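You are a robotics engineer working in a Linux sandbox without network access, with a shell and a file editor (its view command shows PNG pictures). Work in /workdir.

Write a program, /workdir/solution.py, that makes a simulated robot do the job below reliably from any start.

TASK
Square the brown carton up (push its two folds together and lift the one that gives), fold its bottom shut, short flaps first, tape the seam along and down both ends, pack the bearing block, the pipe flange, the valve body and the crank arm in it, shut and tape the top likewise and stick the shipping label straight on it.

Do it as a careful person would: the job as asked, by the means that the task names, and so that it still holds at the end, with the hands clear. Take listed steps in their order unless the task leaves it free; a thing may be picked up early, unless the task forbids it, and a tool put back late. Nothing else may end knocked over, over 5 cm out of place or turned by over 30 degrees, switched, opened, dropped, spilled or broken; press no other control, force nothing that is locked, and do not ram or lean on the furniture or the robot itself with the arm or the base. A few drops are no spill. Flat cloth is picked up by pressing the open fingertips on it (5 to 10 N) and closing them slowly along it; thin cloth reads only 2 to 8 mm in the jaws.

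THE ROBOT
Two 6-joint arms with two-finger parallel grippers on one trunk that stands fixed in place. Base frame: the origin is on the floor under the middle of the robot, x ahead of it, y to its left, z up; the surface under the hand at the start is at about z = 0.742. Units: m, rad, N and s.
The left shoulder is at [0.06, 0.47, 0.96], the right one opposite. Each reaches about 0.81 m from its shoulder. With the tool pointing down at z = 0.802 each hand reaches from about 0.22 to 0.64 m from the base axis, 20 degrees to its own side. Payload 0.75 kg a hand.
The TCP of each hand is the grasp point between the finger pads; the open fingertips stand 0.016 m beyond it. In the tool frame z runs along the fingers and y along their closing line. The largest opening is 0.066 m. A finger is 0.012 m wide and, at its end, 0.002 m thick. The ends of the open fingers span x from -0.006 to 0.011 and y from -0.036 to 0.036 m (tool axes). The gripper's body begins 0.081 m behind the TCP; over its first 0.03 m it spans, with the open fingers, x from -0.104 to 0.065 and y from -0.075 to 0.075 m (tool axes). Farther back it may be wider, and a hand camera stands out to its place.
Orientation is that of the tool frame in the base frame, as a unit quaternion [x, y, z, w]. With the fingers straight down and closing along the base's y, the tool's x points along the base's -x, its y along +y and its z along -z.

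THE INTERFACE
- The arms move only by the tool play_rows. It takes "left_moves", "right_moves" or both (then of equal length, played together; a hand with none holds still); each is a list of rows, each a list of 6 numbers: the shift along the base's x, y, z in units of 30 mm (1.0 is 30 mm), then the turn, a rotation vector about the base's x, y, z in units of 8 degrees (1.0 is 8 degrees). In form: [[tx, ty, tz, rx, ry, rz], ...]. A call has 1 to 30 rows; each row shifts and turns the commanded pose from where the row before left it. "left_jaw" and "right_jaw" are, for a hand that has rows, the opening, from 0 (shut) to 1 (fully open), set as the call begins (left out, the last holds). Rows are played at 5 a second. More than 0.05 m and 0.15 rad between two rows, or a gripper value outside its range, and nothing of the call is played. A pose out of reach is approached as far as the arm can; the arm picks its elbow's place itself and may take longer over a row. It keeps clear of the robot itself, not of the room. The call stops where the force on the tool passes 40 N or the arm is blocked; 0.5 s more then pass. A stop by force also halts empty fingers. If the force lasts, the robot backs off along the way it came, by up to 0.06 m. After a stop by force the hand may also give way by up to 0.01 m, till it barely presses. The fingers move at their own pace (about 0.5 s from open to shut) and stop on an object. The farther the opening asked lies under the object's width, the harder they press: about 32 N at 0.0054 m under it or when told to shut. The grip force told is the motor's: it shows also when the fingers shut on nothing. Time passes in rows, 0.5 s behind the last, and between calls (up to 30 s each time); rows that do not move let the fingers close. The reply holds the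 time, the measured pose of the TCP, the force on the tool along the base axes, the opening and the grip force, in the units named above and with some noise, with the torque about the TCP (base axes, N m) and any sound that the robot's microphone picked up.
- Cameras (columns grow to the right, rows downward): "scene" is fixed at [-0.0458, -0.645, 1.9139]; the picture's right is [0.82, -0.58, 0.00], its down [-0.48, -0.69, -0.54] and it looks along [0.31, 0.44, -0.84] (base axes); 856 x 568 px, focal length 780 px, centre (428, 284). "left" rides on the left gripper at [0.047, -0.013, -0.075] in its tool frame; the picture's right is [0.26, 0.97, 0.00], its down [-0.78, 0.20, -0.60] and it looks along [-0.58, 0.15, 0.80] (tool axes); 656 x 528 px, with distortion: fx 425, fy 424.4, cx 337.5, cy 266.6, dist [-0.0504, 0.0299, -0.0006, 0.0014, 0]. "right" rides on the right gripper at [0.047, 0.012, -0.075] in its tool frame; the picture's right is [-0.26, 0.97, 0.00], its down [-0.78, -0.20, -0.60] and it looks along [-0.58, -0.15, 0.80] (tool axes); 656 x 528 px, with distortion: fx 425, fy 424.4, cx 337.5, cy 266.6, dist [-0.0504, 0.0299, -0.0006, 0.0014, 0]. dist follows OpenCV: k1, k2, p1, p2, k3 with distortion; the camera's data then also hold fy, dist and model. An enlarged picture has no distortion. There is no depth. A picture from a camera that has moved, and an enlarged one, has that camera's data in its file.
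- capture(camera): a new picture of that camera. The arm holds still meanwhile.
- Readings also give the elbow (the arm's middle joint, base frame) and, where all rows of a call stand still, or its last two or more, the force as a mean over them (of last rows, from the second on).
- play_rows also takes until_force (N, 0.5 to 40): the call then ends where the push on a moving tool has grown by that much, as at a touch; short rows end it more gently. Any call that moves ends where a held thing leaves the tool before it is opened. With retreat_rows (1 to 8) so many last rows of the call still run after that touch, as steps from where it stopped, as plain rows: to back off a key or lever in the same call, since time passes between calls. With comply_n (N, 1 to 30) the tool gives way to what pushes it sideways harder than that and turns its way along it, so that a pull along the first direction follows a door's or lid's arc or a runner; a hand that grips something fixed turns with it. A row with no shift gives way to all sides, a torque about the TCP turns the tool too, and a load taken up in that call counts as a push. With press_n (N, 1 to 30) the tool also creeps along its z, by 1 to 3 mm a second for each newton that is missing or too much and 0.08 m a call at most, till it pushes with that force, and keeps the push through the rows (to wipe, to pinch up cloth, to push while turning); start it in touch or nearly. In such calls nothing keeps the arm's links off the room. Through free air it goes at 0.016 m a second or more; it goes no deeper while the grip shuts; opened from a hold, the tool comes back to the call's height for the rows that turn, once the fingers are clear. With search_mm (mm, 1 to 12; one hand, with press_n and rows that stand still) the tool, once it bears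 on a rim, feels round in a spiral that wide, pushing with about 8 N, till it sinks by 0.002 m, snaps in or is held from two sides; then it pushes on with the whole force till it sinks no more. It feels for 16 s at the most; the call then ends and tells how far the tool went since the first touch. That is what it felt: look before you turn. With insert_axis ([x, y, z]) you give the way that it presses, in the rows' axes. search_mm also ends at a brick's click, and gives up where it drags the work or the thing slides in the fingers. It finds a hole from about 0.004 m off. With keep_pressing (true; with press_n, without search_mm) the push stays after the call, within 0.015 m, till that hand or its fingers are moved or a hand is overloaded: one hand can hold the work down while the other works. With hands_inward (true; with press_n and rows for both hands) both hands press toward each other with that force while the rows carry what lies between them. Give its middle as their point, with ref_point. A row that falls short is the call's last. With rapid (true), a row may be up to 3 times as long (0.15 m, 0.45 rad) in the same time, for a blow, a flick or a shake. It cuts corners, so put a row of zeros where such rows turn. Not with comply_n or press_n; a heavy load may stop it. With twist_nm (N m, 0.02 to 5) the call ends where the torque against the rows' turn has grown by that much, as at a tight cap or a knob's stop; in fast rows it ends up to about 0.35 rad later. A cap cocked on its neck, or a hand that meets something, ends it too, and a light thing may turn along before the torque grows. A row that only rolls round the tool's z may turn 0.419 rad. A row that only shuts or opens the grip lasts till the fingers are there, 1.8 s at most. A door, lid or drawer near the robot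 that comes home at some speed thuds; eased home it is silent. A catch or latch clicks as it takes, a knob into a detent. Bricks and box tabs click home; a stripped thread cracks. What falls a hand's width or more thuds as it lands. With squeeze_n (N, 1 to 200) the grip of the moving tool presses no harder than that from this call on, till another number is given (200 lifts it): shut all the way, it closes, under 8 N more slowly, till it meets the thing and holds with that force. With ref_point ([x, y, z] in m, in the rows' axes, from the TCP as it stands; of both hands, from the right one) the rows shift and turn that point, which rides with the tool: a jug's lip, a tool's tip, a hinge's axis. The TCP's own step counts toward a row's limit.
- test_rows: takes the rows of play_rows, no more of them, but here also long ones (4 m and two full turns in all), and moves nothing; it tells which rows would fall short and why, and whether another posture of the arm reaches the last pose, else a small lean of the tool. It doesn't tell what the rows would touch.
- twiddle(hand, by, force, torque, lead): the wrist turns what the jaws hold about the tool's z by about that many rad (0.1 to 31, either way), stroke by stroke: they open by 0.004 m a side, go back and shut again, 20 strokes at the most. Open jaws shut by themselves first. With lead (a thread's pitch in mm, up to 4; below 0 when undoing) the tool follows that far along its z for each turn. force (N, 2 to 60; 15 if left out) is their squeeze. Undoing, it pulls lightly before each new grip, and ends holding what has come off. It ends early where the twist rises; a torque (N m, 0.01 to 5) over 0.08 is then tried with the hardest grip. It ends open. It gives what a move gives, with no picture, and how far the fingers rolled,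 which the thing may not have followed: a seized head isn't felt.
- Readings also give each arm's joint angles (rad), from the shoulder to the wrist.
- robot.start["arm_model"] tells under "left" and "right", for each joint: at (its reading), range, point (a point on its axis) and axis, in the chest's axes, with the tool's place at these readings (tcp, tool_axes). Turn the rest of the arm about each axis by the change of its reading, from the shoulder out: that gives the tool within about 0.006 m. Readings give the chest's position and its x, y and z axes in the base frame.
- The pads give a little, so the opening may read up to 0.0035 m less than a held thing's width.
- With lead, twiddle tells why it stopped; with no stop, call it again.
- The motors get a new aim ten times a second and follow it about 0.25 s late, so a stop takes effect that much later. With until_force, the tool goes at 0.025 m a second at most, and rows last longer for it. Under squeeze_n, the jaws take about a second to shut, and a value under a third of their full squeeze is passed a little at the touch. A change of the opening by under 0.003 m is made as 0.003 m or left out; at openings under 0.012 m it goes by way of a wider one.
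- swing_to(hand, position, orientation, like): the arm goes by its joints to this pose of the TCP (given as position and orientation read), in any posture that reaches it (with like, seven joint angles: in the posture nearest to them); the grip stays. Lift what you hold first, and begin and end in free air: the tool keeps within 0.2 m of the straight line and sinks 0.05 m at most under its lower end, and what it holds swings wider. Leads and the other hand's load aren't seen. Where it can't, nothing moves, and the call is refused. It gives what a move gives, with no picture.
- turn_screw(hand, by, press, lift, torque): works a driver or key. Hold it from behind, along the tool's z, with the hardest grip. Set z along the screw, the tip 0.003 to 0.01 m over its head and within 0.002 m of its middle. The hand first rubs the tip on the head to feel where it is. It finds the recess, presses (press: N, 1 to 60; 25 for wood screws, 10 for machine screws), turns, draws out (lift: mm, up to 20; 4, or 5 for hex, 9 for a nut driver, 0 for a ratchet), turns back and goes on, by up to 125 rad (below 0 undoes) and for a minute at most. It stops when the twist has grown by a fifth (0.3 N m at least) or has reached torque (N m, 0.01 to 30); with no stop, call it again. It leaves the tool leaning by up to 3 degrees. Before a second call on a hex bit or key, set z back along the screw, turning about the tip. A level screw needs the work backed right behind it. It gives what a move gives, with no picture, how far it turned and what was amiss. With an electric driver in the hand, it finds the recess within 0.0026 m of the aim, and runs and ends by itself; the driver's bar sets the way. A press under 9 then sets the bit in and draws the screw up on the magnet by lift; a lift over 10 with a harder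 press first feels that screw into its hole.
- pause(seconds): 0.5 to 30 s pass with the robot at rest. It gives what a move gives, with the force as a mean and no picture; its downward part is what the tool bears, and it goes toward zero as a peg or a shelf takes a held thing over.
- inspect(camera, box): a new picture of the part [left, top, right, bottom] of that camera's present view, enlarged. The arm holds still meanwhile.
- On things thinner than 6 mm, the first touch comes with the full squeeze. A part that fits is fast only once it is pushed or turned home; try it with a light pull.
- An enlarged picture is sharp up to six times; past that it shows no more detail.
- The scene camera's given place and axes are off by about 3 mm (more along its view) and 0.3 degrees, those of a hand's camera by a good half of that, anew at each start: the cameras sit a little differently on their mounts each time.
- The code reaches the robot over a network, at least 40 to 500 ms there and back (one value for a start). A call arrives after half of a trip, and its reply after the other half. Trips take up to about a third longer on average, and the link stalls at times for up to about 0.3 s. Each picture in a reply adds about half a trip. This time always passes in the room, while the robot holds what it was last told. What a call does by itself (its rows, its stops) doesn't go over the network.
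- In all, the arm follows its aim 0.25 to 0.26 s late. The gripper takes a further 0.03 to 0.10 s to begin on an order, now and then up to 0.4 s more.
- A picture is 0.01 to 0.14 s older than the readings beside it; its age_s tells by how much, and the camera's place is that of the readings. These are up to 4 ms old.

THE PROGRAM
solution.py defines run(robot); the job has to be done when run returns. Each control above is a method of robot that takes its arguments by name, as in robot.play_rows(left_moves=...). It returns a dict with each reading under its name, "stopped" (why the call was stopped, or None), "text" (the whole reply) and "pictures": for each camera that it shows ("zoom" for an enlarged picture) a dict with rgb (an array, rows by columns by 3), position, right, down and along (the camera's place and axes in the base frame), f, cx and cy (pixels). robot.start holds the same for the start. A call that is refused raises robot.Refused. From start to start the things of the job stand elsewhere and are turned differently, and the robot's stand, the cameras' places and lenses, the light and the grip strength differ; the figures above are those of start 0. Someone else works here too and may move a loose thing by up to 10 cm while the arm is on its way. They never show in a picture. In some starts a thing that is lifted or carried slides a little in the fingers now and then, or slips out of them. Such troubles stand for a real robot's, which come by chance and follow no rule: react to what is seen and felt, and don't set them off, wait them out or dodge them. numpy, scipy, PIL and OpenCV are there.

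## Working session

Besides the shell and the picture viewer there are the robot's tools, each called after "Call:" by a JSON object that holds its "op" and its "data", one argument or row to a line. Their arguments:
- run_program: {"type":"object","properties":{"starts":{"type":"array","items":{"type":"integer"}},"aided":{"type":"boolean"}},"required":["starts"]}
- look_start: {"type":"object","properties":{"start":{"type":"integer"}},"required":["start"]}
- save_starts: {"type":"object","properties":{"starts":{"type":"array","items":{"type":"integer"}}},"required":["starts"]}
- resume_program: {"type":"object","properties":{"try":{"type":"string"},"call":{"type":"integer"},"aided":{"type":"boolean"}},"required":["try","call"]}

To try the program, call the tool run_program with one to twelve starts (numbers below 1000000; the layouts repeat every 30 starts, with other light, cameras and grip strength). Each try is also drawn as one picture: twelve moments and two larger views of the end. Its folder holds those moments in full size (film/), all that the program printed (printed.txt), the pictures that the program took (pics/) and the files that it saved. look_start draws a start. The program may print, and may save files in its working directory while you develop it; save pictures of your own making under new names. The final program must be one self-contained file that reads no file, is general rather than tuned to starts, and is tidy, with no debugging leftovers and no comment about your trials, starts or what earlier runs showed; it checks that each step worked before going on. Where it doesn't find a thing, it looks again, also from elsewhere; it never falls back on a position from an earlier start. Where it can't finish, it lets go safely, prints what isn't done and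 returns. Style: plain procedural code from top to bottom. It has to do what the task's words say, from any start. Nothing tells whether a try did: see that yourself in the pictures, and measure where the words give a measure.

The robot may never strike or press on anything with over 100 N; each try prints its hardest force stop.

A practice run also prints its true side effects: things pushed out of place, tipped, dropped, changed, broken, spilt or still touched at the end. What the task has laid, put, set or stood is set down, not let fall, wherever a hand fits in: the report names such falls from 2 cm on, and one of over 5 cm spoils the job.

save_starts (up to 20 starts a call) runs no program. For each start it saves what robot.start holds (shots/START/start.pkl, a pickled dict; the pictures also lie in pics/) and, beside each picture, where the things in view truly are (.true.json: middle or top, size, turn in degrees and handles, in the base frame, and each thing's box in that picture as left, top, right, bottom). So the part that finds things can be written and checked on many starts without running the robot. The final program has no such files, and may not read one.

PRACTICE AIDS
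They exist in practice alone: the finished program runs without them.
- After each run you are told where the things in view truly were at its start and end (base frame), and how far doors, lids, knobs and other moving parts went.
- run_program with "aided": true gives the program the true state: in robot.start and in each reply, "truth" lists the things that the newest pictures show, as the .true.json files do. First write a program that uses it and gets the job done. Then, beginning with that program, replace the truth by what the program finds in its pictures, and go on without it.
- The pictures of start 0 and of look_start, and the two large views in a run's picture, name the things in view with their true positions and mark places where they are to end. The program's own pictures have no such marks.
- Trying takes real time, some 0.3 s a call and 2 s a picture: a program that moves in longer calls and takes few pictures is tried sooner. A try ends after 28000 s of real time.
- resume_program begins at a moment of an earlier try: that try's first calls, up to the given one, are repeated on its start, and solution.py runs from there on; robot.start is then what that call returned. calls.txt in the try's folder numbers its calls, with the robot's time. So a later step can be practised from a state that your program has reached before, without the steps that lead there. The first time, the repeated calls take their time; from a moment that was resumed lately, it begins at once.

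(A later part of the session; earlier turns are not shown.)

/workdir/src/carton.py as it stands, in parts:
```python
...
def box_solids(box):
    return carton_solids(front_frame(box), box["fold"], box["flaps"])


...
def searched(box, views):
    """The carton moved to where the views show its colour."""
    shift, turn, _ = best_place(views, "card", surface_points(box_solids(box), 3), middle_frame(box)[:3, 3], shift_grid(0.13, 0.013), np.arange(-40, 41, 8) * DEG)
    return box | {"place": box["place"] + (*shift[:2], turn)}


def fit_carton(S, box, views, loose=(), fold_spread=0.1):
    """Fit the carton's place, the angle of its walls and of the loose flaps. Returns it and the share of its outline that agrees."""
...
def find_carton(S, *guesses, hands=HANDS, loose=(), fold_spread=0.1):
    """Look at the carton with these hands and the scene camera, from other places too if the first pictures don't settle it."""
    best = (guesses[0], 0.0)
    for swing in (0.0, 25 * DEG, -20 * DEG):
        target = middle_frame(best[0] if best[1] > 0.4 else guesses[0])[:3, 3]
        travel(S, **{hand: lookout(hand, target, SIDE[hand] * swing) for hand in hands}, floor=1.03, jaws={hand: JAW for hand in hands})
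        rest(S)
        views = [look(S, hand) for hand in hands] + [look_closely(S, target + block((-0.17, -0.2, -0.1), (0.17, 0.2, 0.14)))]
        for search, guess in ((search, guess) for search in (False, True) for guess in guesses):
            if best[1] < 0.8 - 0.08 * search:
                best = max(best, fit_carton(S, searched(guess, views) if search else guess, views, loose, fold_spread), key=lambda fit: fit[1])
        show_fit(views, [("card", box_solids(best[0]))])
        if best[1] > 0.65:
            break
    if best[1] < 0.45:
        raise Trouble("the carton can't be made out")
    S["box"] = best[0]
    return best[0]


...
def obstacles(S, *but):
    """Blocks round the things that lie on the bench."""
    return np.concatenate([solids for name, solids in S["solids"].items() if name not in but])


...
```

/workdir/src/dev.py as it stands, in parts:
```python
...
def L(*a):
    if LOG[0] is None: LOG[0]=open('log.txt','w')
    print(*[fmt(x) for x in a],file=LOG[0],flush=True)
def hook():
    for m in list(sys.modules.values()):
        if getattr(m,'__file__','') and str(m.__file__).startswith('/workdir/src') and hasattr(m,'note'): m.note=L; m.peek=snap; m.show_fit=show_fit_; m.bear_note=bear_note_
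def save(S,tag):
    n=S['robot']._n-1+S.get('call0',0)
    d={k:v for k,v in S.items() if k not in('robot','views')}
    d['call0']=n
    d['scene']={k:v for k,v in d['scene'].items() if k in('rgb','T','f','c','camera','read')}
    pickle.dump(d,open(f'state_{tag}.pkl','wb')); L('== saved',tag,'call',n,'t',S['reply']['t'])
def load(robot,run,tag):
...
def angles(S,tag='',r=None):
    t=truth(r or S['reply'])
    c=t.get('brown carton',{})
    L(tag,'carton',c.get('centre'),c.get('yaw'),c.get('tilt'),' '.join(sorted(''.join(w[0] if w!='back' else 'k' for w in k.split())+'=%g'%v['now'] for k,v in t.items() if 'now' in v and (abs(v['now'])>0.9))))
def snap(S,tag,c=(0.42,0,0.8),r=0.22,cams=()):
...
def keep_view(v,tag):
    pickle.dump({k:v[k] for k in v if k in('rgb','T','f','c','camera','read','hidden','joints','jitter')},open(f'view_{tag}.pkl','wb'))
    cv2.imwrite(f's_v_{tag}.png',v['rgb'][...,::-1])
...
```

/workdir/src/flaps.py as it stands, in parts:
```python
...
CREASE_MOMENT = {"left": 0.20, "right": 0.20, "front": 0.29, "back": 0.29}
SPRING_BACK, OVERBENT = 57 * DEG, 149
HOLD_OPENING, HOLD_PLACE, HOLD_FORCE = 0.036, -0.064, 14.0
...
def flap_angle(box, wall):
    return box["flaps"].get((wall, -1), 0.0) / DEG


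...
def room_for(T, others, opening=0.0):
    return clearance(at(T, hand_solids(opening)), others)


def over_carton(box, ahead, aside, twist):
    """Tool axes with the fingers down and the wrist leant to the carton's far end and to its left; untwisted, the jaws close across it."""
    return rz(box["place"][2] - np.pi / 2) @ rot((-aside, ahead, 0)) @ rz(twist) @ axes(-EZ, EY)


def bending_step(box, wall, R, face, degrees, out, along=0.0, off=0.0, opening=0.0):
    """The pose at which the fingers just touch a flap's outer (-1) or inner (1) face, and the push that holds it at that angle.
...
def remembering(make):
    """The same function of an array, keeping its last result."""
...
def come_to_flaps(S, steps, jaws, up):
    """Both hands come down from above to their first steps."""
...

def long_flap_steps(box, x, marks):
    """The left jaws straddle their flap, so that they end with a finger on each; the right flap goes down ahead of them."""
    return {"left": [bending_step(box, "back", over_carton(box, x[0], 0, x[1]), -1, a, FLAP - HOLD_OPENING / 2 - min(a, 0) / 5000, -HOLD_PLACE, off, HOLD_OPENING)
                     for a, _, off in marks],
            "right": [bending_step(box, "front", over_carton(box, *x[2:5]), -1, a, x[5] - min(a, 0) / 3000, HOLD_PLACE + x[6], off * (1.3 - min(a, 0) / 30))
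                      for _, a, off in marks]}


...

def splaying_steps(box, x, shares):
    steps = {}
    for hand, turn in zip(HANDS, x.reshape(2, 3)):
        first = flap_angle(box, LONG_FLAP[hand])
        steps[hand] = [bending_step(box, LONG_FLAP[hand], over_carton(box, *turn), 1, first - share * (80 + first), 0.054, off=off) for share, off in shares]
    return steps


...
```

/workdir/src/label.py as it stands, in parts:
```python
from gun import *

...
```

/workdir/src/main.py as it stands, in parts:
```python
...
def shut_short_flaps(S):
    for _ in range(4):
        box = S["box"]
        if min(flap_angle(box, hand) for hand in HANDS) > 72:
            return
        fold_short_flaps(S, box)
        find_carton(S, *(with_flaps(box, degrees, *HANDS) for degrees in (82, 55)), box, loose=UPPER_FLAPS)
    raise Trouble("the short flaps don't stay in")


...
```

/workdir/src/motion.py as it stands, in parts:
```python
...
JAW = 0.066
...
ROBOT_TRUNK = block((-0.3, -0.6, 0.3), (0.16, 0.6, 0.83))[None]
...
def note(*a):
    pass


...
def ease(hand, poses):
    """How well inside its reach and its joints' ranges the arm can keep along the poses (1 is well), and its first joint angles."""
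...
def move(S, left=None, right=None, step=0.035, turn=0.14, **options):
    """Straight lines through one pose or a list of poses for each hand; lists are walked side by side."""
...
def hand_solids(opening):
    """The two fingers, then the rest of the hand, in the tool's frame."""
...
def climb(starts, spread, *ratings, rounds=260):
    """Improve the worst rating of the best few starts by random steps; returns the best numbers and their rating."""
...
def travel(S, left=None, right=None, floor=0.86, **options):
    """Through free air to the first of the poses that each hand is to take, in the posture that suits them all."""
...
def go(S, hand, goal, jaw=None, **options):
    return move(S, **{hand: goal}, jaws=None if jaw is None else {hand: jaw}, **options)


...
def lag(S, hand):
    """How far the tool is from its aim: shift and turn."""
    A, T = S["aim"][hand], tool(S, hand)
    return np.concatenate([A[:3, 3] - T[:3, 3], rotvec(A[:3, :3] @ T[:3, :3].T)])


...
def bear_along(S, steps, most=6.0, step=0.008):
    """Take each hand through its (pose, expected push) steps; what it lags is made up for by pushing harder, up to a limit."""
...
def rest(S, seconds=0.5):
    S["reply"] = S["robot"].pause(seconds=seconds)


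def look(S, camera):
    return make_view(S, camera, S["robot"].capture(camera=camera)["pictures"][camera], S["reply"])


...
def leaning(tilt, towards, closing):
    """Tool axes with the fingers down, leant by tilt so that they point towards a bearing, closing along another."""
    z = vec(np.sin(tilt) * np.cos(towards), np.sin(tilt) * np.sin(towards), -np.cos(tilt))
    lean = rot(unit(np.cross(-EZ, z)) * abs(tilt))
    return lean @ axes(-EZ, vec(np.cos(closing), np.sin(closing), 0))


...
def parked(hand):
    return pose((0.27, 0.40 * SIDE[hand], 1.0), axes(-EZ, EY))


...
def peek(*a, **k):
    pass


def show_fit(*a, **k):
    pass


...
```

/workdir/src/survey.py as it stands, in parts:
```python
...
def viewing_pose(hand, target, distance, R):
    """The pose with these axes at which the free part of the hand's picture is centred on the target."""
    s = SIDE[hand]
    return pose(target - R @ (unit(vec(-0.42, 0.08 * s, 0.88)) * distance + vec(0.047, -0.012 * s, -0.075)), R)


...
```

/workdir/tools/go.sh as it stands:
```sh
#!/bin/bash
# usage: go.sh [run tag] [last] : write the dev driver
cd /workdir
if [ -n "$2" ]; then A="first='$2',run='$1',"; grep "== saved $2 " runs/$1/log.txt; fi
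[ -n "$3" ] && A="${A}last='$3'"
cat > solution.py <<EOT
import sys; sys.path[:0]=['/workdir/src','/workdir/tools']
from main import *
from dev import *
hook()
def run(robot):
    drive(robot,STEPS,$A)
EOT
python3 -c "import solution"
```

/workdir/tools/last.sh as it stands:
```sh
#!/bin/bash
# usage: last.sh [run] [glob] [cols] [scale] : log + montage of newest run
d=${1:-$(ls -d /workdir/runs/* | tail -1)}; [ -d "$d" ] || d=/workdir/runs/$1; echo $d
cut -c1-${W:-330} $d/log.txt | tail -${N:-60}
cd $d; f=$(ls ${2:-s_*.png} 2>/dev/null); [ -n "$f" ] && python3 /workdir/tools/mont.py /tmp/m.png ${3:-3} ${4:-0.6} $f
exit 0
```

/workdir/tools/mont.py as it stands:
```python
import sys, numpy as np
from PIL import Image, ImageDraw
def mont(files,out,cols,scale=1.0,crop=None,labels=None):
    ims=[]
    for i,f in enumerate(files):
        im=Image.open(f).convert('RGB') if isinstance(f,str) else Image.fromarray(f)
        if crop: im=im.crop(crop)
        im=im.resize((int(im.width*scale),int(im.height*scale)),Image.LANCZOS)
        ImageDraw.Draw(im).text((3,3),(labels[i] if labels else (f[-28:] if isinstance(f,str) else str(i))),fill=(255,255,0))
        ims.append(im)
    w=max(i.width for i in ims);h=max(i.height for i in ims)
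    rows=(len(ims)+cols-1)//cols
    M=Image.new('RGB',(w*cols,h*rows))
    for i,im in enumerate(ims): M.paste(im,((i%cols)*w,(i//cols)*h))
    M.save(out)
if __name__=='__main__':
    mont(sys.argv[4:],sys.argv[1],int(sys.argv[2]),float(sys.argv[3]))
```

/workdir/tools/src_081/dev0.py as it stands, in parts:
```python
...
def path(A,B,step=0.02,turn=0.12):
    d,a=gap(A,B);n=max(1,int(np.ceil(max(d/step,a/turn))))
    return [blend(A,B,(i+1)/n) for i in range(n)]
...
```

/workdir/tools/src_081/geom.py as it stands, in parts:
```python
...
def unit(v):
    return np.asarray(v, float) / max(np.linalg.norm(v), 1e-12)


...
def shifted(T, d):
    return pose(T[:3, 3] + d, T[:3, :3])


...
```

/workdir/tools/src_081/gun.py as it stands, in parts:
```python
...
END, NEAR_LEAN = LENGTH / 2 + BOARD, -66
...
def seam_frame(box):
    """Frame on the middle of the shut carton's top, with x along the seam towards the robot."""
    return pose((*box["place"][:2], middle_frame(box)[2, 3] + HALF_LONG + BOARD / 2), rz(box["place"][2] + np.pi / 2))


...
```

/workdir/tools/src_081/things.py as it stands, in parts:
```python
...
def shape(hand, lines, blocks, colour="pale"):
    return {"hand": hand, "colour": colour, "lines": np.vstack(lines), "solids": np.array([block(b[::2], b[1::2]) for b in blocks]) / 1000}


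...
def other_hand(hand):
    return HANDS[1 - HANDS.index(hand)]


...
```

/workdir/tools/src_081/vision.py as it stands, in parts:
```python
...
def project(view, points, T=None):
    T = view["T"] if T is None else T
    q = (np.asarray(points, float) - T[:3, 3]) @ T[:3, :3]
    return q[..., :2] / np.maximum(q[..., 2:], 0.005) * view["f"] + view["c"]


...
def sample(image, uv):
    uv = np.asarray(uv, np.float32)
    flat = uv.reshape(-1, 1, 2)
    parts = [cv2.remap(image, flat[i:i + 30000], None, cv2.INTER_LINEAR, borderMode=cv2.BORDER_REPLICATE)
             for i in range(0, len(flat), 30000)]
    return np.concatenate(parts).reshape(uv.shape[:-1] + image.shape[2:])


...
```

```bash
cd /workdir
python3 - <<'EOF'
p='/workdir/src/flaps.py'; s=open(p).read()
s=s.replace("57 * DEG, 149","57 * DEG, 143")
a=s.index("def long_flap_steps"); b=s.index("def splaying_steps")
s=s[:a]+'''def left_flap_step(box, x, degrees, out=FLAP - HOLD_OPENING / 2, off=0.0):
    """The left jaws straddle their flap, so that they end with a finger on each long flap."""
    return bending_step(box, "back", over_carton(box, x[0], 0, x[1]), -1, degrees, out - min(degrees, 0) / 5000, -HOLD_PLACE, off, HOLD_OPENING)


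def right_flap_step(box, x, degrees, off=0.0):
    return bending_step(box, "front", over_carton(box, *x[2:5]), -1, degrees, x[5] - min(degrees, 0) / 3000, HOLD_PLACE + x[6], off * (1.3 - min(degrees, 0) / 30))


def plan_long_flaps(box):
    poses = remembering(lambda x: {"left": [left_flap_step(box, x, *mark)[0] for mark in ((flap_angle(box, "back"), 0.025, 0.01), (10, 0.025), (60,), (90,))],
                                   "right": [right_flap_step(box, x, *mark)[0] for mark in ((flap_angle(box, "front"), 0.01), (60,), (90,), (90,))]})
    starts = [np.append(vec(-45, left, 10, -40, right) * DEG, (0.04, 0.004)) for left in (0, 180) for right in range(0, 360, 45)]
    x, score = climb(starts, (0, 0, 0.08, 0.08, 0.15, 0.002, 0.003),
                     lambda x: [(x[5] - 0.034) / 0.006, (0.014 - abs(x[6])) / 0.007, (0.62 - abs(poses(x)["right"][-1][2, 0])) / 0.1, (0.95 - np.hypot(*x[2:4])) / 0.1],
                     lambda x: [ease(hand, poses(x)[hand])[0] / 0.5 for hand in HANDS],
                     lambda x: [room_for(A, at(B, hand_solids(0.0)), HOLD_OPENING) / 0.012 for A, B in zip(poses(x)["left"][1:], poses(x)["right"][1:])])
    note("long plan", score, x[:5] / DEG, x[5:])
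    return x


def angles_up_to(first, last):
    return np.linspace(first, last, max(2, int((last - first) / 11)) + 1)[1:]


def fold_long_flaps(S, box):
    """The right hand folds its flap against the left one, low on the other flap; then it holds the carton down, and the left hand folds and holds both."""
    x, left, right = plan_long_flaps(box), flap_angle(box, "back"), flap_angle(box, "front")
    steps = {"left": [left_flap_step(box, x, left, 0.025, off) for off in (0.011, 0.001)], "right": [right_flap_step(box, x, right, off) for off in (0.011, 0.001)]}
    stops = [left_flap_step(box, x, degrees, 0.025) for degrees in np.arange(left, max(left, 0) + 15)]
    for degrees in (*angles_up_to(right, 90), 90):
        steps["right"].append(right_flap_step(box, x, degrees))
        steps["left"].append(next((stop for stop in stops if np.hypot(*stop[1][:2]) >= 0.8 * np.hypot(*steps["right"][-1][1][:2])), stops[-1]))
    come_to_flaps(S, steps, {"left": HOLD_OPENING, "right": 0.0}, 0.085)
    bear_along(S, {hand: steps[hand][1:] for hand in HANDS}, most=4.0)
    S["push"] = {"left": np.zeros(3), "right": -HOLD_FORCE * EZ}
    move(S, [left_flap_step(box, x, left, *mark)[0] for mark in ((0.025, 0.004), (FLAP - HOLD_OPENING / 2, 0.004))], S["aim"]["right"], step=0.008)
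    peek(S, "right down")
    bear_along(S, {"left": [left_flap_step(box, x, degrees) for degrees in (*angles_up_to(left, 90), 90)]}, most=4.0)
    S["push"] = {"left": -HOLD_FORCE * EZ, "right": np.zeros(3)}
    move(S, [S["aim"]["left"]] * 3, S["aim"]["right"])
    go(S, "right", shifted(S["aim"]["right"], 0.06 * EZ - 0.04 * S["aim"]["right"][:3, 2]), step=0.015)
    note("held", lag(S, "left") * 1000)
    peek(S, "held")


'''+s[b:]
open(p,'w').write(s)
p='/workdir/src/carton.py'; s=open(p).read()
a=s.index("        for search, guess in ((search"); b=s.index("        show_fit(views, [(\"card\", box_solids(best[0]))])")
s=s[:a]+'''        for moved in (lambda guess: guess, lambda guess: searched(guess, views), lambda guess: guess | {"place": best[0]["place"]}):
            if best[1] < 0.82:
                best = max([best] + [fit_carton(S, moved(guess), views, loose, fold_spread) for guess in guesses], key=lambda fit: fit[1])
        note("carton is", best[0]["stance"], best[0]["place"][:2], np.round(vec(best[0]["place"][2], best[0]["fold"], *(best[0]["flaps"][key] for key in loose)) / DEG, 1), round(best[1], 2))
'''+s[b:]
import re
s=re.sub(r'    note\("carton fit".*\n','',s)
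open(p,'w').write(s)
p='/workdir/src/main.py'; s=open(p).read()
s=s.replace("for degrees in (82, 55))","for degrees in (83, 94, 55))")
open(p,'w').write(s)
p='/workdir/src/dev.py'; s=open(p).read()
s=s.replace("L(tag,'carton',c.get","L(tag,c.get")
open(p,'w').write(s)
EOF
tools/go.sh 082_start1 up tape1
```

```text
== saved up call 155 t 286.2
```

Call:
{"op": "resume_program", "data": {
  "try": "082_start1",
  "call": 155,
  "aided": true
}}

```text
start 1: the program ran to its end; ended at 560 s after 170 calls; force stops 0; side effects: none; picture: runs/085_start1/film.png
truly, at the start (base frame, m): brown carton middle [0.473, 0.07, 0.744], turned -94.0 degrees; bearing block middle [0.339, 0.483, 0.754], turned -94.0 degrees; brown carton inside top [0.428, 0.073, 0.82], turned -94.0 degrees; pipe flange middle [0.317, -0.331, 0.756], turned 78.0 degrees; valve body middle [0.346, 0.31, 0.757], turned 95.0 degrees; crank arm middle [0.289, -0.498, 0.752], turned 91.0 degrees; shipping label middle [0.474, 0.306, 0.815], turned -95.0 degrees; brown carton back bottom flap middle [0.373, -0.073, 0.753], turned to 0.0 degrees (shut 90.0, open 0.0); brown carton back wall middle [0.462, -0.08, 0.753], turned to 178.0 degrees (shut 90.0, open 0.0); brown carton front bottom flap middle [0.384, 0.076, 0.744], turned to 0.0 degrees (shut 90.0, open 0.0); brown carton back top flap middle [0.55, -0.086, 0.753], turned to 0.0 degrees (shut 90.0, open 0.0); label feeder middle [0.5, 0.304, 0.777], turned -95.0 degrees; brown carton left bottom flap middle [0.39, 0.111, 0.75], turned to 0.0 degrees (shut 90.0, open 0.0); brown carton left wall middle [0.475, 0.105, 0.75], turned to 2.0 degrees (shut 90.0, open 0.0); brown carton front top flap middle [0.561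, 0.063, 0.744], turned to 0.0 degrees (shut 90.0, open 0.0); brown carton left top flap middle [0.56, 0.099, 0.75], turned to 0.0 degrees (shut 90.0, open 0.0)
truly, at the end (base frame, m): brown carton middle [0.418, 0.02, 0.868], turned 147.0 degrees; bearing block middle [0.339, 0.483, 0.754], turned -94.0 degrees; brown carton inside top [0.376, -0.045, 0.913], turned 147.0 degrees; pipe flange middle [0.317, -0.331, 0.756], turned 78.0 degrees; crank arm middle [0.289, -0.498, 0.752], turned 91.0 degrees; shipping label middle [0.474, 0.306, 0.815], turned -95.0 degrees; brown carton right bottom flap middle [0.311, -0.005, 0.913], turned to 93.3 degrees (shut 90.0, open 0.0); brown carton back bottom flap middle [0.35, -0.074, 0.919], turned to 90.4 degrees (shut 90.0, open 0.0); brown carton right wall middle [0.28, 0.017, 0.868], turned to 87.6 degrees (shut 90.0, open 0.0); brown carton front bottom flap middle [0.397, -0.013, 0.919], turned to 90.3 degrees (shut 90.0, open 0.0); brown carton back wall middle [0.33, -0.106, 0.868], turned to 92.4 degrees (shut 90.0, open 0.0); brown carton left bottom flap middle [0.437, -0.082, 0.915], turned to 90.8 degrees (shut 90.0, open 0.0); brown carton right top flap middle [0.28, 0.017, 0.784], turned to -0.0 degrees (shut 90.0, open 0.0); brown carton left wall middle [0.468, -0.104, 0.868], turned to 87.6 degrees (shut 90.0, open 0.0); brown carton back top flap middle [0.33, -0.107, 0.78], turned to -0.6 degrees (shut 90.0, open 0.0); brown carton front top flap middle [0.417, 0.019, 0.78], turned to 1.8 degrees (shut 90.0, open 0.0)
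truly, parts that move: brown carton back bottom flap turns from 90 (shut) to 0 (open) degrees: 0 at the start, -0.8 to 90.4 on the way, 90.4 at the end; brown carton back wall turns from 90 (shut) to 0 (open) degrees: 178 at the start, 92.1 to 178 on the way, 92.4 at the end; brown carton front bottom flap turns from 90 (shut) to 0 (open) degrees: 0 at the start, -1.9 to 90.3 on the way, 90.3 at the end; brown carton back top flap turns from 90 (shut) to 0 (open) degrees: 0 at the start, -0.6 to 3.4 on the way, -0.6 at the end; brown carton left bottom flap turns from 90 (shut) to 0 (open) degrees: 0 at the start, 0 to 142.8 on the way, 90.8 at the end; brown carton left wall turns from 90 (shut) to 0 (open) degrees: 2 at the start, 2 to 87.7 on the way, 87.6 at the end; brown carton front top flap turns from 90 (shut) to 0 (open) degrees: 0 at the start, 0 to 2.9 on the way, 1.8 at the end; brown carton left top flap turns from 90 (shut) to 0 (open) degrees: 0 at the start, 0 to 0 on the way, -0 at the end
```

```bash
cd /workdir; sed -n '/^bent/,$p' runs/085_start1/log.txt | grep -v "^r \|^spot" | cut -c1-200 | sed 's/ [klr]w=[0-9.]*//g' | head -70
```

```text
bent [0.413, 0.001, 0.868] 150.0 90 fbf=-1.4 lbf=142.8 rbf=153.6
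reached [[-0.0085, 0.0263, 0.0199], [0.0143, 0.03, 0.0189]]
bear 0 L -2.1 1.3 -3.5 | 5.6 0.3 7.2 R 2.1 -1.4 -3.6 | -3.6 7.0 6.8 [0.414, 0.001, 0.868] 148.0 90 fbf=-1.4 lbf=131.3 rbf=141.1
bear 1 L -0.7 0.4 -2.5 | 3.3 0.9 4.3 R 0.7 -0.4 -2.5 | -2.3 3.5 6.1 [0.415, 0.002, 0.868] 149.0 90 fbf=-1.4 lbf=114.4 rbf=116.3
bear 2 L 0.0 0.0 -0.6 | 1.0 0.0 1.0 R -0.0 0.0 -0.5 | -1.0 1.1 1.7 [0.415, 0.003, 0.868] 148.0 90 fbf=-1.4 lbf=88.1 rbf=93.8
bear 3 L 0.0 -0.0 0.0 | 0.5 0.6 1.1 R -0.0 0.0 0.0 | -0.4 -0.6 0.3 [0.415, 0.003, 0.868] 148.0 90 fbf=-1.4 lbf=86.6 rbf=93.4
free [0.415, 0.003, 0.868] 148.0 90 fbf=-1.4 lbf=86.6 rbf=93.4
carton is bottom up [0.3709, -0.0629] [58.7, 87.5, 0.7, 84.1, -1.0, 78.1] 0.9
== saved short1 call 192 t 347.0
cpu 5.8
long plan 0.883 [-45.0, 0.0, 16.8135, -41.1313, 183.0599] [0.04, 0.0063]
above [0.415, 0.003, 0.868] 148.0 90 fbf=-1.4 ftf=1 lbf=86.6 rbf=93.4
start [0.415, 0.003, 0.868] 148.0 90 fbf=-1.4 ftf=1 lbf=86.6 rbf=93.4
bear 0 L 0.0 0.0 0.0 | 0.7 -0.8 0.7 R 0.0 0.0 0.0 | -0.6 -0.4 -1.7 [0.415, 0.003, 0.868] 148.0 90 fbf=-1.4 ftf=1 lbf=86.6 rbf=93.4
bear 1 L -0.4 -1.3 -0.0 | -1.4 -2.5 0.4 R 0.6 1.1 -0.7 | -0.5 0.2 -0.1 [0.417, 0.005, 0.868] 148.0 90 fbf=1.6 ftf=1 kbf=4.7 lbf=86.5 rbf=93.4
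bear 2 L -0.9 -2.6 -0.2 | -2.3 -3.4 0.5 R 1.2 2.1 -1.5 | -0.3 0.3 -0.0 [0.418, 0.006, 0.868] 148.0 90 fbf=5 ftf=1.6 kbf=13.5 lbf=86.6 rbf=93.4
bear 3 L -1.3 -3.7 -0.5 | -3.4 -3.8 0.6 R 1.6 2.9 -2.7 | 2.6 -0.1 -0.0 [0.42, 0.006, 0.868] 147.0 90 fbf=7.1 ftf=1.8 kbf=23.1 lbf=86.7 rbf=93.4
bear 4 L -1.6 -4.5 -0.6 | -4.6 -3.0 0.3 R 2.3 3.5 -4.3 | 1.8 -0.2 -1.0 [0.42, 0.005, 0.869] 147.0 90 fbf=7.1 ftf=1.5 kbf=36.4 lbf=86.7 rbf=93.4
bear 5 L -2.4 -5.0 -0.8 | -2.7 -1.8 0.3 R 2.8 4.1 -7.3 | 2.4 0.3 -0.0 [0.418, 0.003, 0.869] 147.0 90 fbf=7.1 ftf=1 kbf=51.9 ktf=2.5 lbf=86.7 rbf=93.4
bear 6 L -2.1 -4.2 -0.2 | -0.5 0.5 0.7 R 2.6 3.3 -8.2 | 2.3 0.4 2.0 [0.417, 0.002, 0.869] 148.0 90 fbf=7.1 kbf=67.7 ktf=3.4 lbf=87.3 rbf=93.4
bear 7 L -1.7 -2.9 0.3 | 1.0 -0.6 -0.1 R 2.2 2.3 -8.1 | 2.0 -0.3 1.5 [0.417, 0.005, 0.869] 148.0 90 fbf=6.7 kbf=78.6 ktf=1.8 lbf=88.6 rbf=93.4
bear 8 L -0.8 -2.2 0.3 | 0.0 -0.8 0.5 R 1.6 1.0 -7.8 | 2.3 -0.5 1.4 [0.418, 0.005, 0.869] 148.0 90 fbf=3.7 kbf=90 ktf=2 lbf=89.7 rbf=93.4
bear 9 L -0.7 -2.3 0.3 | -0.2 -1.1 0.2 R 1.9 1.0 -7.5 | 2.2 -0.4 1.4 [0.418, 0.005, 0.869] 148.0 90 fbf=3.2 kbf=90 ktf=2 lbf=89.7 rbf=93.4
right down [0.418, 0.005, 0.869] 148.0 90 fbf=1.5 kbf=90.4 ktf=1.5 lbf=90.6 rbf=93.4
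bear 0 L -0.5 -0.9 -0.2 | -3.2 -4.2 -2.6 R -0.0 -0.0 -14.0 | 2.1 -0.9 1.7 [0.418, 0.005, 0.868] 148.0 90 fbf=7 kbf=90.4 ktf=1.6 lbf=90.7 rbf=93.4
bear 1 L -1.0 -2.5 -1.5 | -2.8 -3.2 -2.8 R -0.0 -0.0 -14.0 | 2.2 -0.7 1.6 [0.418, 0.005, 0.868] 148.0 90 fbf=18 kbf=90.4 ktf=1.7 lbf=90.8 rbf=93.4
bear 2 L -1.4 -3.8 -3.1 | -0.9 -1.1 -1.6 R -0.0 -0.0 -14.0 | 2.3 -0.7 1.6 [0.418, 0.005, 0.869] 148.0 90 fbf=31.8 kbf=90.4 ktf=1.8 lbf=90.8 rbf=93.4
bear 3 L -1.6 -4.3 -4.7 | -0.6 -0.8 -0.9 R -0.0 -0.0 -14.0 | 2.4 -0.7 1.6 [0.418, 0.005, 0.869] 148.0 90 fbf=43.6 kbf=90.4 ktf=1.8 lbf=90.8 rbf=93.4
bear 4 L -1.5 -4.5 -6.3 | -0.1 -0.3 0.9 R -0.0 -0.0 -14.0 | 2.5 -0.7 1.6 [0.418, 0.005, 0.869] 148.0 90 fbf=56.3 kbf=90.4 ktf=1.8 lbf=90.8 rbf=93.4
bear 5 L -1.1 -3.7 -6.5 | -1.0 -1.4 0.9 R -0.0 -0.0 -14.0 | 2.4 -0.6 1.7 [0.418, 0.005, 0.869] 148.0 90 fbf=66.7 kbf=90.4 ktf=1.9 lbf=90.8 rbf=93.4
bear 6 L -0.6 -3.1 -6.6 | 8.6 3.8 1.2 R -0.0 -0.0 -14.0 | 2.3 -0.6 1.7 [0.418, 0.005, 0.868] 148.0 90 fbf=80.2 kbf=90.4 ktf=1.9 lbf=90.8 rbf=93.4
bear 7 L 0.9 -2.1 -6.4 | 7.6 2.7 0.4 R -0.0 -0.0 -14.0 | 2.3 -0.7 1.6 [0.418, 0.005, 0.868] 148.0 90 fbf=89.3 kbf=90.4 ktf=1.9 lbf=90.8 rbf=93.4
bear 8 L 1.8 -2.2 -6.4 | 7.5 2.3 1.5 R -0.0 -0.0 -14.0 | 2.2 -0.8 1.6 [0.418, 0.005, 0.868] 148.0 90 fbf=90.2 kbf=90.4 ktf=1.8 lbf=90.8 rbf=93.4
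held [6.4783, 0.3405, 1.8514, -6.611, -1.0813, 15.6084]
held [0.419, 0.007, 0.868] 148.0 90 fbf=90.3 ftf=1.8 kbf=90.4 lbf=90.8 rbf=93.4
carton is bottom up [0.3746, -0.0591] [58.2, 87.8, 90.0, 90.4] 0.95
long [0.419, 0.007, 0.868] 148.0 90 fbf=90.3 ftf=1.8 kbf=90.4 lbf=90.8 rbf=93.4
== saved long1 call 227 t 397.8
cpu 1.4
raise 0.4276
swung [0.419, 0.007, 0.868] 148.0 90 fbf=90.3 kbf=90.4 lbf=90.8 rbf=93.3
stood [0.419, 0.007, 0.868] 148.0 90 fbf=90.3 kbf=90.4 lbf=90.8 rbf=93.3
grip [-0.7178, -0.5862, 6.2773] [-0.2947, 3.6874, -0.2138] 35.3126 [[3.7, 277, 135], [3.4, 273, 132], [4.1, 281, 131]]
beside [0.419, 0.007, 0.868] 148.0 90 fbf=90.3 kbf=90.4 lbf=90.8 rbf=93.3
middle [0.419, 0.007, 0.868] 148.0 90 fbf=90.3 kbf=90.4 lbf=91 rbf=93.3
grip [-1.7506, -0.3667, -0.3002] [-0.1396, -0.1267, -0.2868] 35.4379 [[-0.1, 277, 125], [-0.5, 277, 121], [0.1, 275, 119]]
edge [0.417, 0.01, 0.868] 145.0 90 fbf=90.3 ftf=1.6 kbf=90.4 lbf=90.8 rbf=93.3
near [0.417, 0.01, 0.868] 145.0 90 fbf=90.3 ftf=1.6 kbf=90.4 lbf=90.8 rbf=93.3
off [0.418, 0.02, 0.868] 147.0 90 fbf=90.3 ftf=1.8 kbf=90.4 lbf=90.8 rbf=93.3
rips [-168.0, -114.0, -86.0, -49.0, -37.0, -12.0, 0.0, 16.0, 41.0, 54.0, 79.0, 98.0]
grip [-4.307, 0.1528, -4.4383] [0.6134, -15.9417, 1.4063] 51.3799 [[-15.9, 404, 197], [-16.3, 401, 196], [4.5, 285, 47]]
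lay 0.3472
nose [0.418, 0.02, 0.868] 147.0 90 fbf=90.3 ftf=1.8 kbf=90.4 lbf=90.8 rbf=93.3
laid [0.4126, 0.238, 1.0131, -0.341, -2.0397, -3.9269]
laid [0.418, 0.02, 0.868] 147.0 90 fbf=90.3 ftf=1.8 kbf=90.4 lbf=90.8 rbf=93.3
carton is bottom up [0.3724, -0.0463] [57.5, 87.7, 89.2, 86.3] 0.87
taped [0.418, 0.02, 0.868] 147.0 90 fbf=90.3 ftf=1.8 kbf=90.4 lbf=90.8 rbf=93.3
taped False
== saved tape1 call 325 t 557.9
cpu 3.8
```

```bash
cd /workdir; grep "^r " runs/085_start1/log.txt | cut -c1-70 | paste - - ; N=0 tools/last.sh 085_start1 "s_*{edge,near,off,middle}.png" 2 0.8; cd runs/085_start1; python3 ../../tools/mont.py /tmp/m.png 2 0.8 s_*middle.png s_*edge.png s_*near.png s_*taped.png
```

```text
r -125 -54 L0 P 1.5 -0.2 0.0 lag 3 -2 -1	r -125 -54 L0 P 3.3 -0.3 0.0 lag -8 -1 1 rip
r -125 -41 L0 P 3.3 -0.1 1.0 lag -10 1 -1	r -125 -29 L-1 P 3.3 -0.0 0.8 lag -10 1 0
r -125 -16 L-2 P 3.3 -0.1 0.8 lag -10 -1 -1	r -125 -4 L-3 P 3.3 0.3 0.7 lag -15 4 -6
r -125 1 L-3 P 3.1 0.4 -0.4 lag -16 1 -2	r -125 6 L-3 P 2.8 0.4 -1.0 lag -18 -1 1 snap, rip
r -125 11 L-3 P 2.6 0.4 -0.7 lag -21 0 -0	r -125 14 L-3 P 2.4 0.3 -0.7 lag -18 -1 1
r -111 11 L-3 P 0.5 0.0 -3.5 lag -2 -3 3	r -97 8 L-3 P 0.4 -0.3 -5.0 lag 13 -3 0
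r -85 8 L-3 P 1.6 -0.2 -5.0 lag -12 1 -1 rip	r -73 8 L-3 P 0.5 -0.2 -5.0 lag -2 -0 -1
r -61 9 L-3 P 0.3 -0.3 -5.0 lag 3 -1 0	r -48 9 L-3 P 0.5 -0.5 -5.0 lag -0 -2 -0 rip
r -36 9 L-3 P 0.5 -0.6 -5.0 lag -1 -2 -0 rip	r -24 9 L-3 P 0.4 -0.6 -5.0 lag 2 -1 -0
r -12 9 L-3 P 0.6 -0.6 -5.0 lag 0 -2 -0 rip	r 0 9 L-3 P 0.6 -0.6 -5.0 lag -1 -1 -0 rip
r 16 7 L-4 P 0.5 -0.6 -5.0 lag -1 -1 -0 rip	r 28 8 L-6 P 0.4 -0.6 -5.0 lag -0 -1 -0
r 41 8 L-7 P 0.4 -0.6 -5.0 lag 2 -1 -1 rip	r 53 8 L-9 P 0.6 -0.6 -5.0 lag -2 -1 -1 rip
r 66 8 L-10 P 0.4 -0.6 -5.0 lag -1 0 -1	r 78 9 L-12 P 0.2 -0.5 -5.0 lag 2 0 -1 rip
r 91 9 L-14 P 0.5 -0.4 -5.0 lag -1 1 -1	r 95 10 L-22 P -0.0 0.0 -4.0 lag 1 2 -2
r 97 9 L-31 P -0.0 0.0 -4.1 lag 1 1 -3 rip	r 100 9 L-40 P -0.0 0.0 -4.5 lag 1 2 -4
r 103 9 L-48 P -0.0 0.0 -4.5 lag -2 1 -3	r 106 8 L-57 P -0.0 0.0 -4.5 lag -3 1 -1
r 109 8 L-66 P -0.0 0.0 -4.4 lag -3 3 1	r 118 7 L-66 P 0.0 -0.0 -3.7 lag 1 -1 1
r 125 2 L-66 P 0.0 0.0 -3.0 lag 1 0 -1	r 126 -4 L-66 P -2.0 -0.0 -2.3 lag 8 -0 -7
r 118 -8 L-66 P -3.0 -0.0 -3.0 lag 22 -2 -10	r 113 -19 L-66 P -3.0 0.0 -4.8 lag 19 1 -9
r 108 -30 L-66 P -3.0 0.0 -6.4 lag 18 1 -5	r 104 -41 L-66 P -3.0 0.0 -7.0 lag 16 0 -4
r 99 -53 L-66 P -3.0 0.0 -7.0 lag 15 1 -7	r 83 -45 L-56 P -2.5 0.0 -7.0 lag 14 1 -2
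r 83 -45 L-51 P -2.5 0.0 -7.0 lag 17 0 -4	r 83 -45 L-46 P -2.5 0.0 -7.0 lag 20 1 -7
r 83 -45 L-41 P -2.5 0.0 -7.0 lag 23 0 -10	r 83 -45 L-36 P -2.5 0.0 -7.0 lag 27 1 -13 snap
r 118 -45 L-36 P 0.0 0.0 0.0 lag 11 4 -15	
/workdir/runs/085_start1
```

View /tmp/m.png

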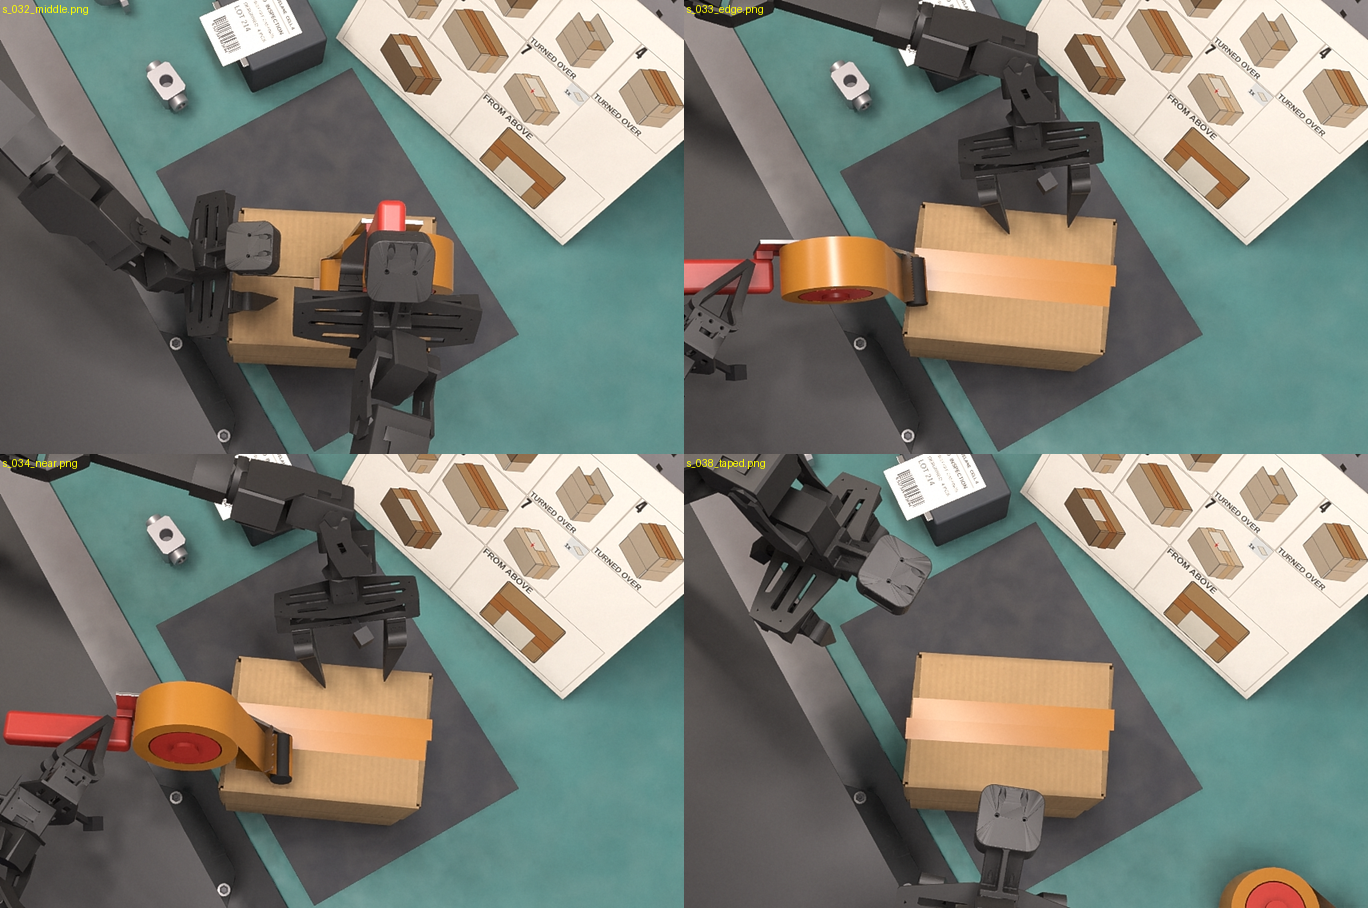

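```bash
cd /workdir; grep "^r " runs/076_start8/log.txt | cut -c1-70 | paste - - | sed -n '1,7p;17,30p'
cat > src/seam.py <<'EOF'
from gun import *

# ---------------------------------------------------------------- looking at the tape


def seam_points(box, along, across):
    """Points on the tape's way: along the top from its middle, and on down the end walls."""
    u, v = np.meshgrid(along, across, indexing="ij")
    return at(seam_frame(box), np.stack([np.clip(u, -END, END) - v * np.tan(box["fold"] - np.pi / 2), v, np.minimum(END - abs(u), 0.0)], -1))


def end_view(S, box, end):
    """A picture of the far (-1) or the near (1) end wall and of the top beside it."""
    hand, frame = HANDS[end < 0], seam_frame(box)
    target, things = at(frame, (end * END, 0, -0.015)), np.concatenate([obstacles(S, *S["packed"]), box_solids(box), ROBOT_TRUNK])
    viewing = remembering(lambda x: viewing_pose(hand, target, x[3], leaning(*x[:3])))

    def facing(x):
        sight = unit(at(viewing(x), (0.047, 0, -0.075)) - target) @ frame[:3, :3]
        return [(end * sight[0] - 0.3) / 0.3, (sight[2] - 0.3) / 0.25, (0.34 - x[3]) / 0.06]

    starts = [vec(25 * DEG, towards * DEG, closing * DEG, 0.25) for towards in range(0, 360, 45) for closing in range(0, 360, 45)]
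    x, score = climb(starts, (0.1, 0.2, 0.2, 0.02), facing, lambda x: ease(hand, [viewing(x)])[0] / 0.4, lambda x: room_for(viewing(x), things, JAW) / 0.04, rounds=150)
    note("end view", end, score, x[:3] / DEG, x[3], facing(x))
    travel(S, **{hand: viewing(x), other_hand(hand): parked(other_hand(hand))}, floor=frame[2, 3] + 0.06, jaws={hand: JAW})
    rest(S)
    return look(S, hand)
EOF
sed -i 's/^from gun import \*/from seam import */' src/label.py
cat >> src/dev.py <<'EOF'
def tape_strip(box,views,tag):
    from seam import seam_points
    P=seam_points(box,np.arange(-.215,.215,.0005),np.arange(-.06,.06,.0005))
    cv2.imwrite(f't_{tag}.png',np.vstack([sample(v['rgb'],project(v,P)).transpose(1,0,2) for v in views])[...,::-1])
EOF
cat > solution.py <<'EOF'
import sys; sys.path[:0]=['/workdir/src','/workdir/tools']
from main import *
from dev import *
hook()
def run(robot):
    S=load(robot,'085_start1','tape1')
    box=find_carton(S,S['box'])
    vs=[end_view(S,box,e) for e in (-1,1)]
    for v,t in zip(vs,'ab'): keep_view(v,t)
    tape_strip(box,vs,'x'); save(S,'seen')
EOF
```

```text
r -125 -60 L0 P 1.5 0.0 0.0 lag 2 0 -0	r -125 -60 L0 P 3.3 -0.3 0.0 lag -4 -3 1 rip
r -125 -49 L0 P 3.3 -0.3 1.0 lag -8 0 -0 snap, rip	r -125 -38 L-1 P 3.3 -0.2 0.9 lag -8 0 1 rip
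r -125 -26 L-1 P 3.3 -0.1 1.1 lag -9 1 -1	r -125 -15 L-2 P 3.3 -0.1 1.0 lag -9 -0 0
r -125 -4 L-3 P 3.3 0.0 1.1 lag -9 1 -2 rip	r -125 1 L-3 P 3.1 0.6 0.8 lag -16 6 -6
r -125 6 L-3 P 2.8 0.6 -0.6 lag -18 3 -2	r -125 11 L-3 P 2.6 0.6 -1.1 lag -18 2 -0
r -125 14 L-3 P 2.4 0.6 -1.1 lag -20 0 2	r -111 11 L-3 P 0.5 0.5 -3.5 lag -3 -1 -0
r -96 11 L-3 P 0.4 -0.2 -5.0 lag 14 -7 1 rip	r -84 10 L-3 P 1.7 0.0 -5.0 lag -15 2 -1 rip
r 106 10 L-57 P -0.0 0.0 -4.5 lag -1 1 -2	r 109 9 L-66 P -0.0 0.0 -4.5 lag -2 1 -0
r 118 8 L-66 P 0.0 -0.0 -4.2 lag 2 -1 1	r 125 3 L-66 P 0.0 -0.0 -3.0 lag -8 -3 9
r 126 -3 L-66 P -2.0 -0.0 -0.2 lag -0 -4 -1 rip	r 126 -12 L-66 P -3.0 -0.0 -0.5 lag 3 -4 -5
r 125 -23 L-66 P -3.0 -0.0 -1.4 lag 2 -5 -2 rip	r 123 -33 L-66 P -3.0 -0.0 -1.8 lag 1 -4 -1 rip
r 122 -44 L-66 P -3.0 -0.0 -2.0 lag 1 -4 -2 snap, rip	r 122 -54 L-66 P -3.0 -0.0 -2.3 lag 1 -2 -4
r 121 -51 L-56 P -2.5 -0.0 -2.9 lag 2 -6 6 rip	r 121 -51 L-51 P -2.5 -0.0 -2.9 lag 2 -7 7 snap
r 156 -51 L-51 P 0.0 -0.0 0.0 lag 4 -2 -1	
```

Call:
{"op": "resume_program", "data": {
  "try": "085_start1",
  "call": 325,
  "aided": true
}}

```text
start 1: the program ran to its end; ended at 578 s after 11 calls; force stops 0; side effects: none; picture: runs/086_start1/film.png
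truly, at the start (base frame, m): brown carton middle [0.473, 0.07, 0.744], turned -94.0 degrees; bearing block middle [0.339, 0.483, 0.754], turned -94.0 degrees; brown carton inside top [0.428, 0.073, 0.82], turned -94.0 degrees; pipe flange middle [0.317, -0.331, 0.756], turned 78.0 degrees; valve body middle [0.346, 0.31, 0.757], turned 95.0 degrees; crank arm middle [0.289, -0.498, 0.752], turned 91.0 degrees; shipping label middle [0.474, 0.306, 0.815], turned -95.0 degrees; brown carton back bottom flap middle [0.373, -0.073, 0.753], turned to 0.0 degrees (shut 90.0, open 0.0); brown carton back wall middle [0.462, -0.08, 0.753], turned to 178.0 degrees (shut 90.0, open 0.0); brown carton front bottom flap middle [0.384, 0.076, 0.744], turned to 0.0 degrees (shut 90.0, open 0.0); brown carton back top flap middle [0.55, -0.086, 0.753], turned to 0.0 degrees (shut 90.0, open 0.0); label feeder middle [0.5, 0.304, 0.777], turned -95.0 degrees; brown carton left bottom flap middle [0.39, 0.111, 0.75], turned to 0.0 degrees (shut 90.0, open 0.0); brown carton left wall middle [0.475, 0.105, 0.75], turned to 2.0 degrees (shut 90.0, open 0.0); brown carton front top flap middle [0.561, 0.063, 0.744], turned to 0.0 degrees (shut 90.0, open 0.0); brown carton left top flap middle [0.56, 0.099, 0.75], turned to 0.0 degrees (shut 90.0, open 0.0)
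truly, at the end (base frame, m): brown carton middle [0.418, 0.02, 0.868], turned 147.0 degrees; bearing block middle [0.339, 0.483, 0.754], turned -94.0 degrees; brown carton inside top [0.376, -0.045, 0.913], turned 147.0 degrees; pipe flange middle [0.317, -0.331, 0.756], turned 78.0 degrees; valve body middle [0.346, 0.31, 0.757], turned 95.0 degrees; crank arm middle [0.289, -0.498, 0.752], turned 91.0 degrees; shipping label middle [0.474, 0.306, 0.815], turned -95.0 degrees; brown carton right bottom flap middle [0.311, -0.005, 0.913], turned to 93.3 degrees (shut 90.0, open 0.0); brown carton right wall middle [0.28, 0.017, 0.868], turned to 87.6 degrees (shut 90.0, open 0.0); brown carton back bottom flap middle [0.35, -0.074, 0.919], turned to 90.4 degrees (shut 90.0, open 0.0); brown carton front bottom flap middle [0.397, -0.013, 0.919], turned to 90.3 degrees (shut 90.0, open 0.0); brown carton right top flap middle [0.28, 0.017, 0.784], turned to -0.0 degrees (shut 90.0, open 0.0); brown carton back wall middle [0.33, -0.106, 0.868], turned to 92.4 degrees (shut 90.0, open 0.0); brown carton left bottom flap middle [0.437, -0.082, 0.915], turned to 90.8 degrees (shut 90.0, open 0.0); brown carton back top flap middle [0.33, -0.107, 0.78], turned to -0.6 degrees (shut 90.0, open 0.0); brown carton front top flap middle [0.417, 0.019, 0.78], turned to 1.8 degrees (shut 90.0, open 0.0)
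truly, parts that move: brown carton back bottom flap turns from 90 (shut) to 0 (open) degrees: 0 at the start, -0.8 to 90.4 on the way, 90.4 at the end; brown carton back wall turns from 90 (shut) to 0 (open) degrees: 178 at the start, 92.1 to 178 on the way, 92.4 at the end; brown carton front bottom flap turns from 90 (shut) to 0 (open) degrees: 0 at the start, -1.9 to 90.3 on the way, 90.3 at the end; brown carton back top flap turns from 90 (shut) to 0 (open) degrees: 0 at the start, -0.6 to 3.4 on the way, -0.6 at the end; brown carton left bottom flap turns from 90 (shut) to 0 (open) degrees: 0 at the start, 0 to 142.8 on the way, 90.8 at the end; brown carton left wall turns from 90 (shut) to 0 (open) degrees: 2 at the start, 2 to 87.9 on the way, 87.6 at the end; brown carton front top flap turns from 90 (shut) to 0 (open) degrees: 0 at the start, 0 to 4.3 on the way, 1.8 at the end; brown carton left top flap turns from 90 (shut) to 0 (open) degrees: 0 at the start, 0 to 0 on the way, -0 at the end
```

```bash
cd /workdir; cat runs/086_start1/log.txt; cd runs/086_start1; python3 - <<'EOF'
import cv2,numpy as np
a,b,t=[cv2.imread(f) for f in('s_v_a.png','s_v_b.png','t_x.png')]
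top=np.hstack([a,b]); t=cv2.copyMakeBorder(t,0,0,0,top.shape[1]-t.shape[1],0)
cv2.imwrite('/tmp/m.png',np.vstack([top,t]))
EOF
```

```text
carton is bottom up [0.3728, -0.0464] [57.5, 87.6] 0.88
end view -1 1.0012 [25.0, 90.0, 225.0] 0.25 [1.0039, 1.5148, 1.5]
end view 1 1.3137 [25.0, 0.0, 45.0] 0.25 [1.4106, 1.5148, 1.5]
== saved seen call 336 t 577.3
```

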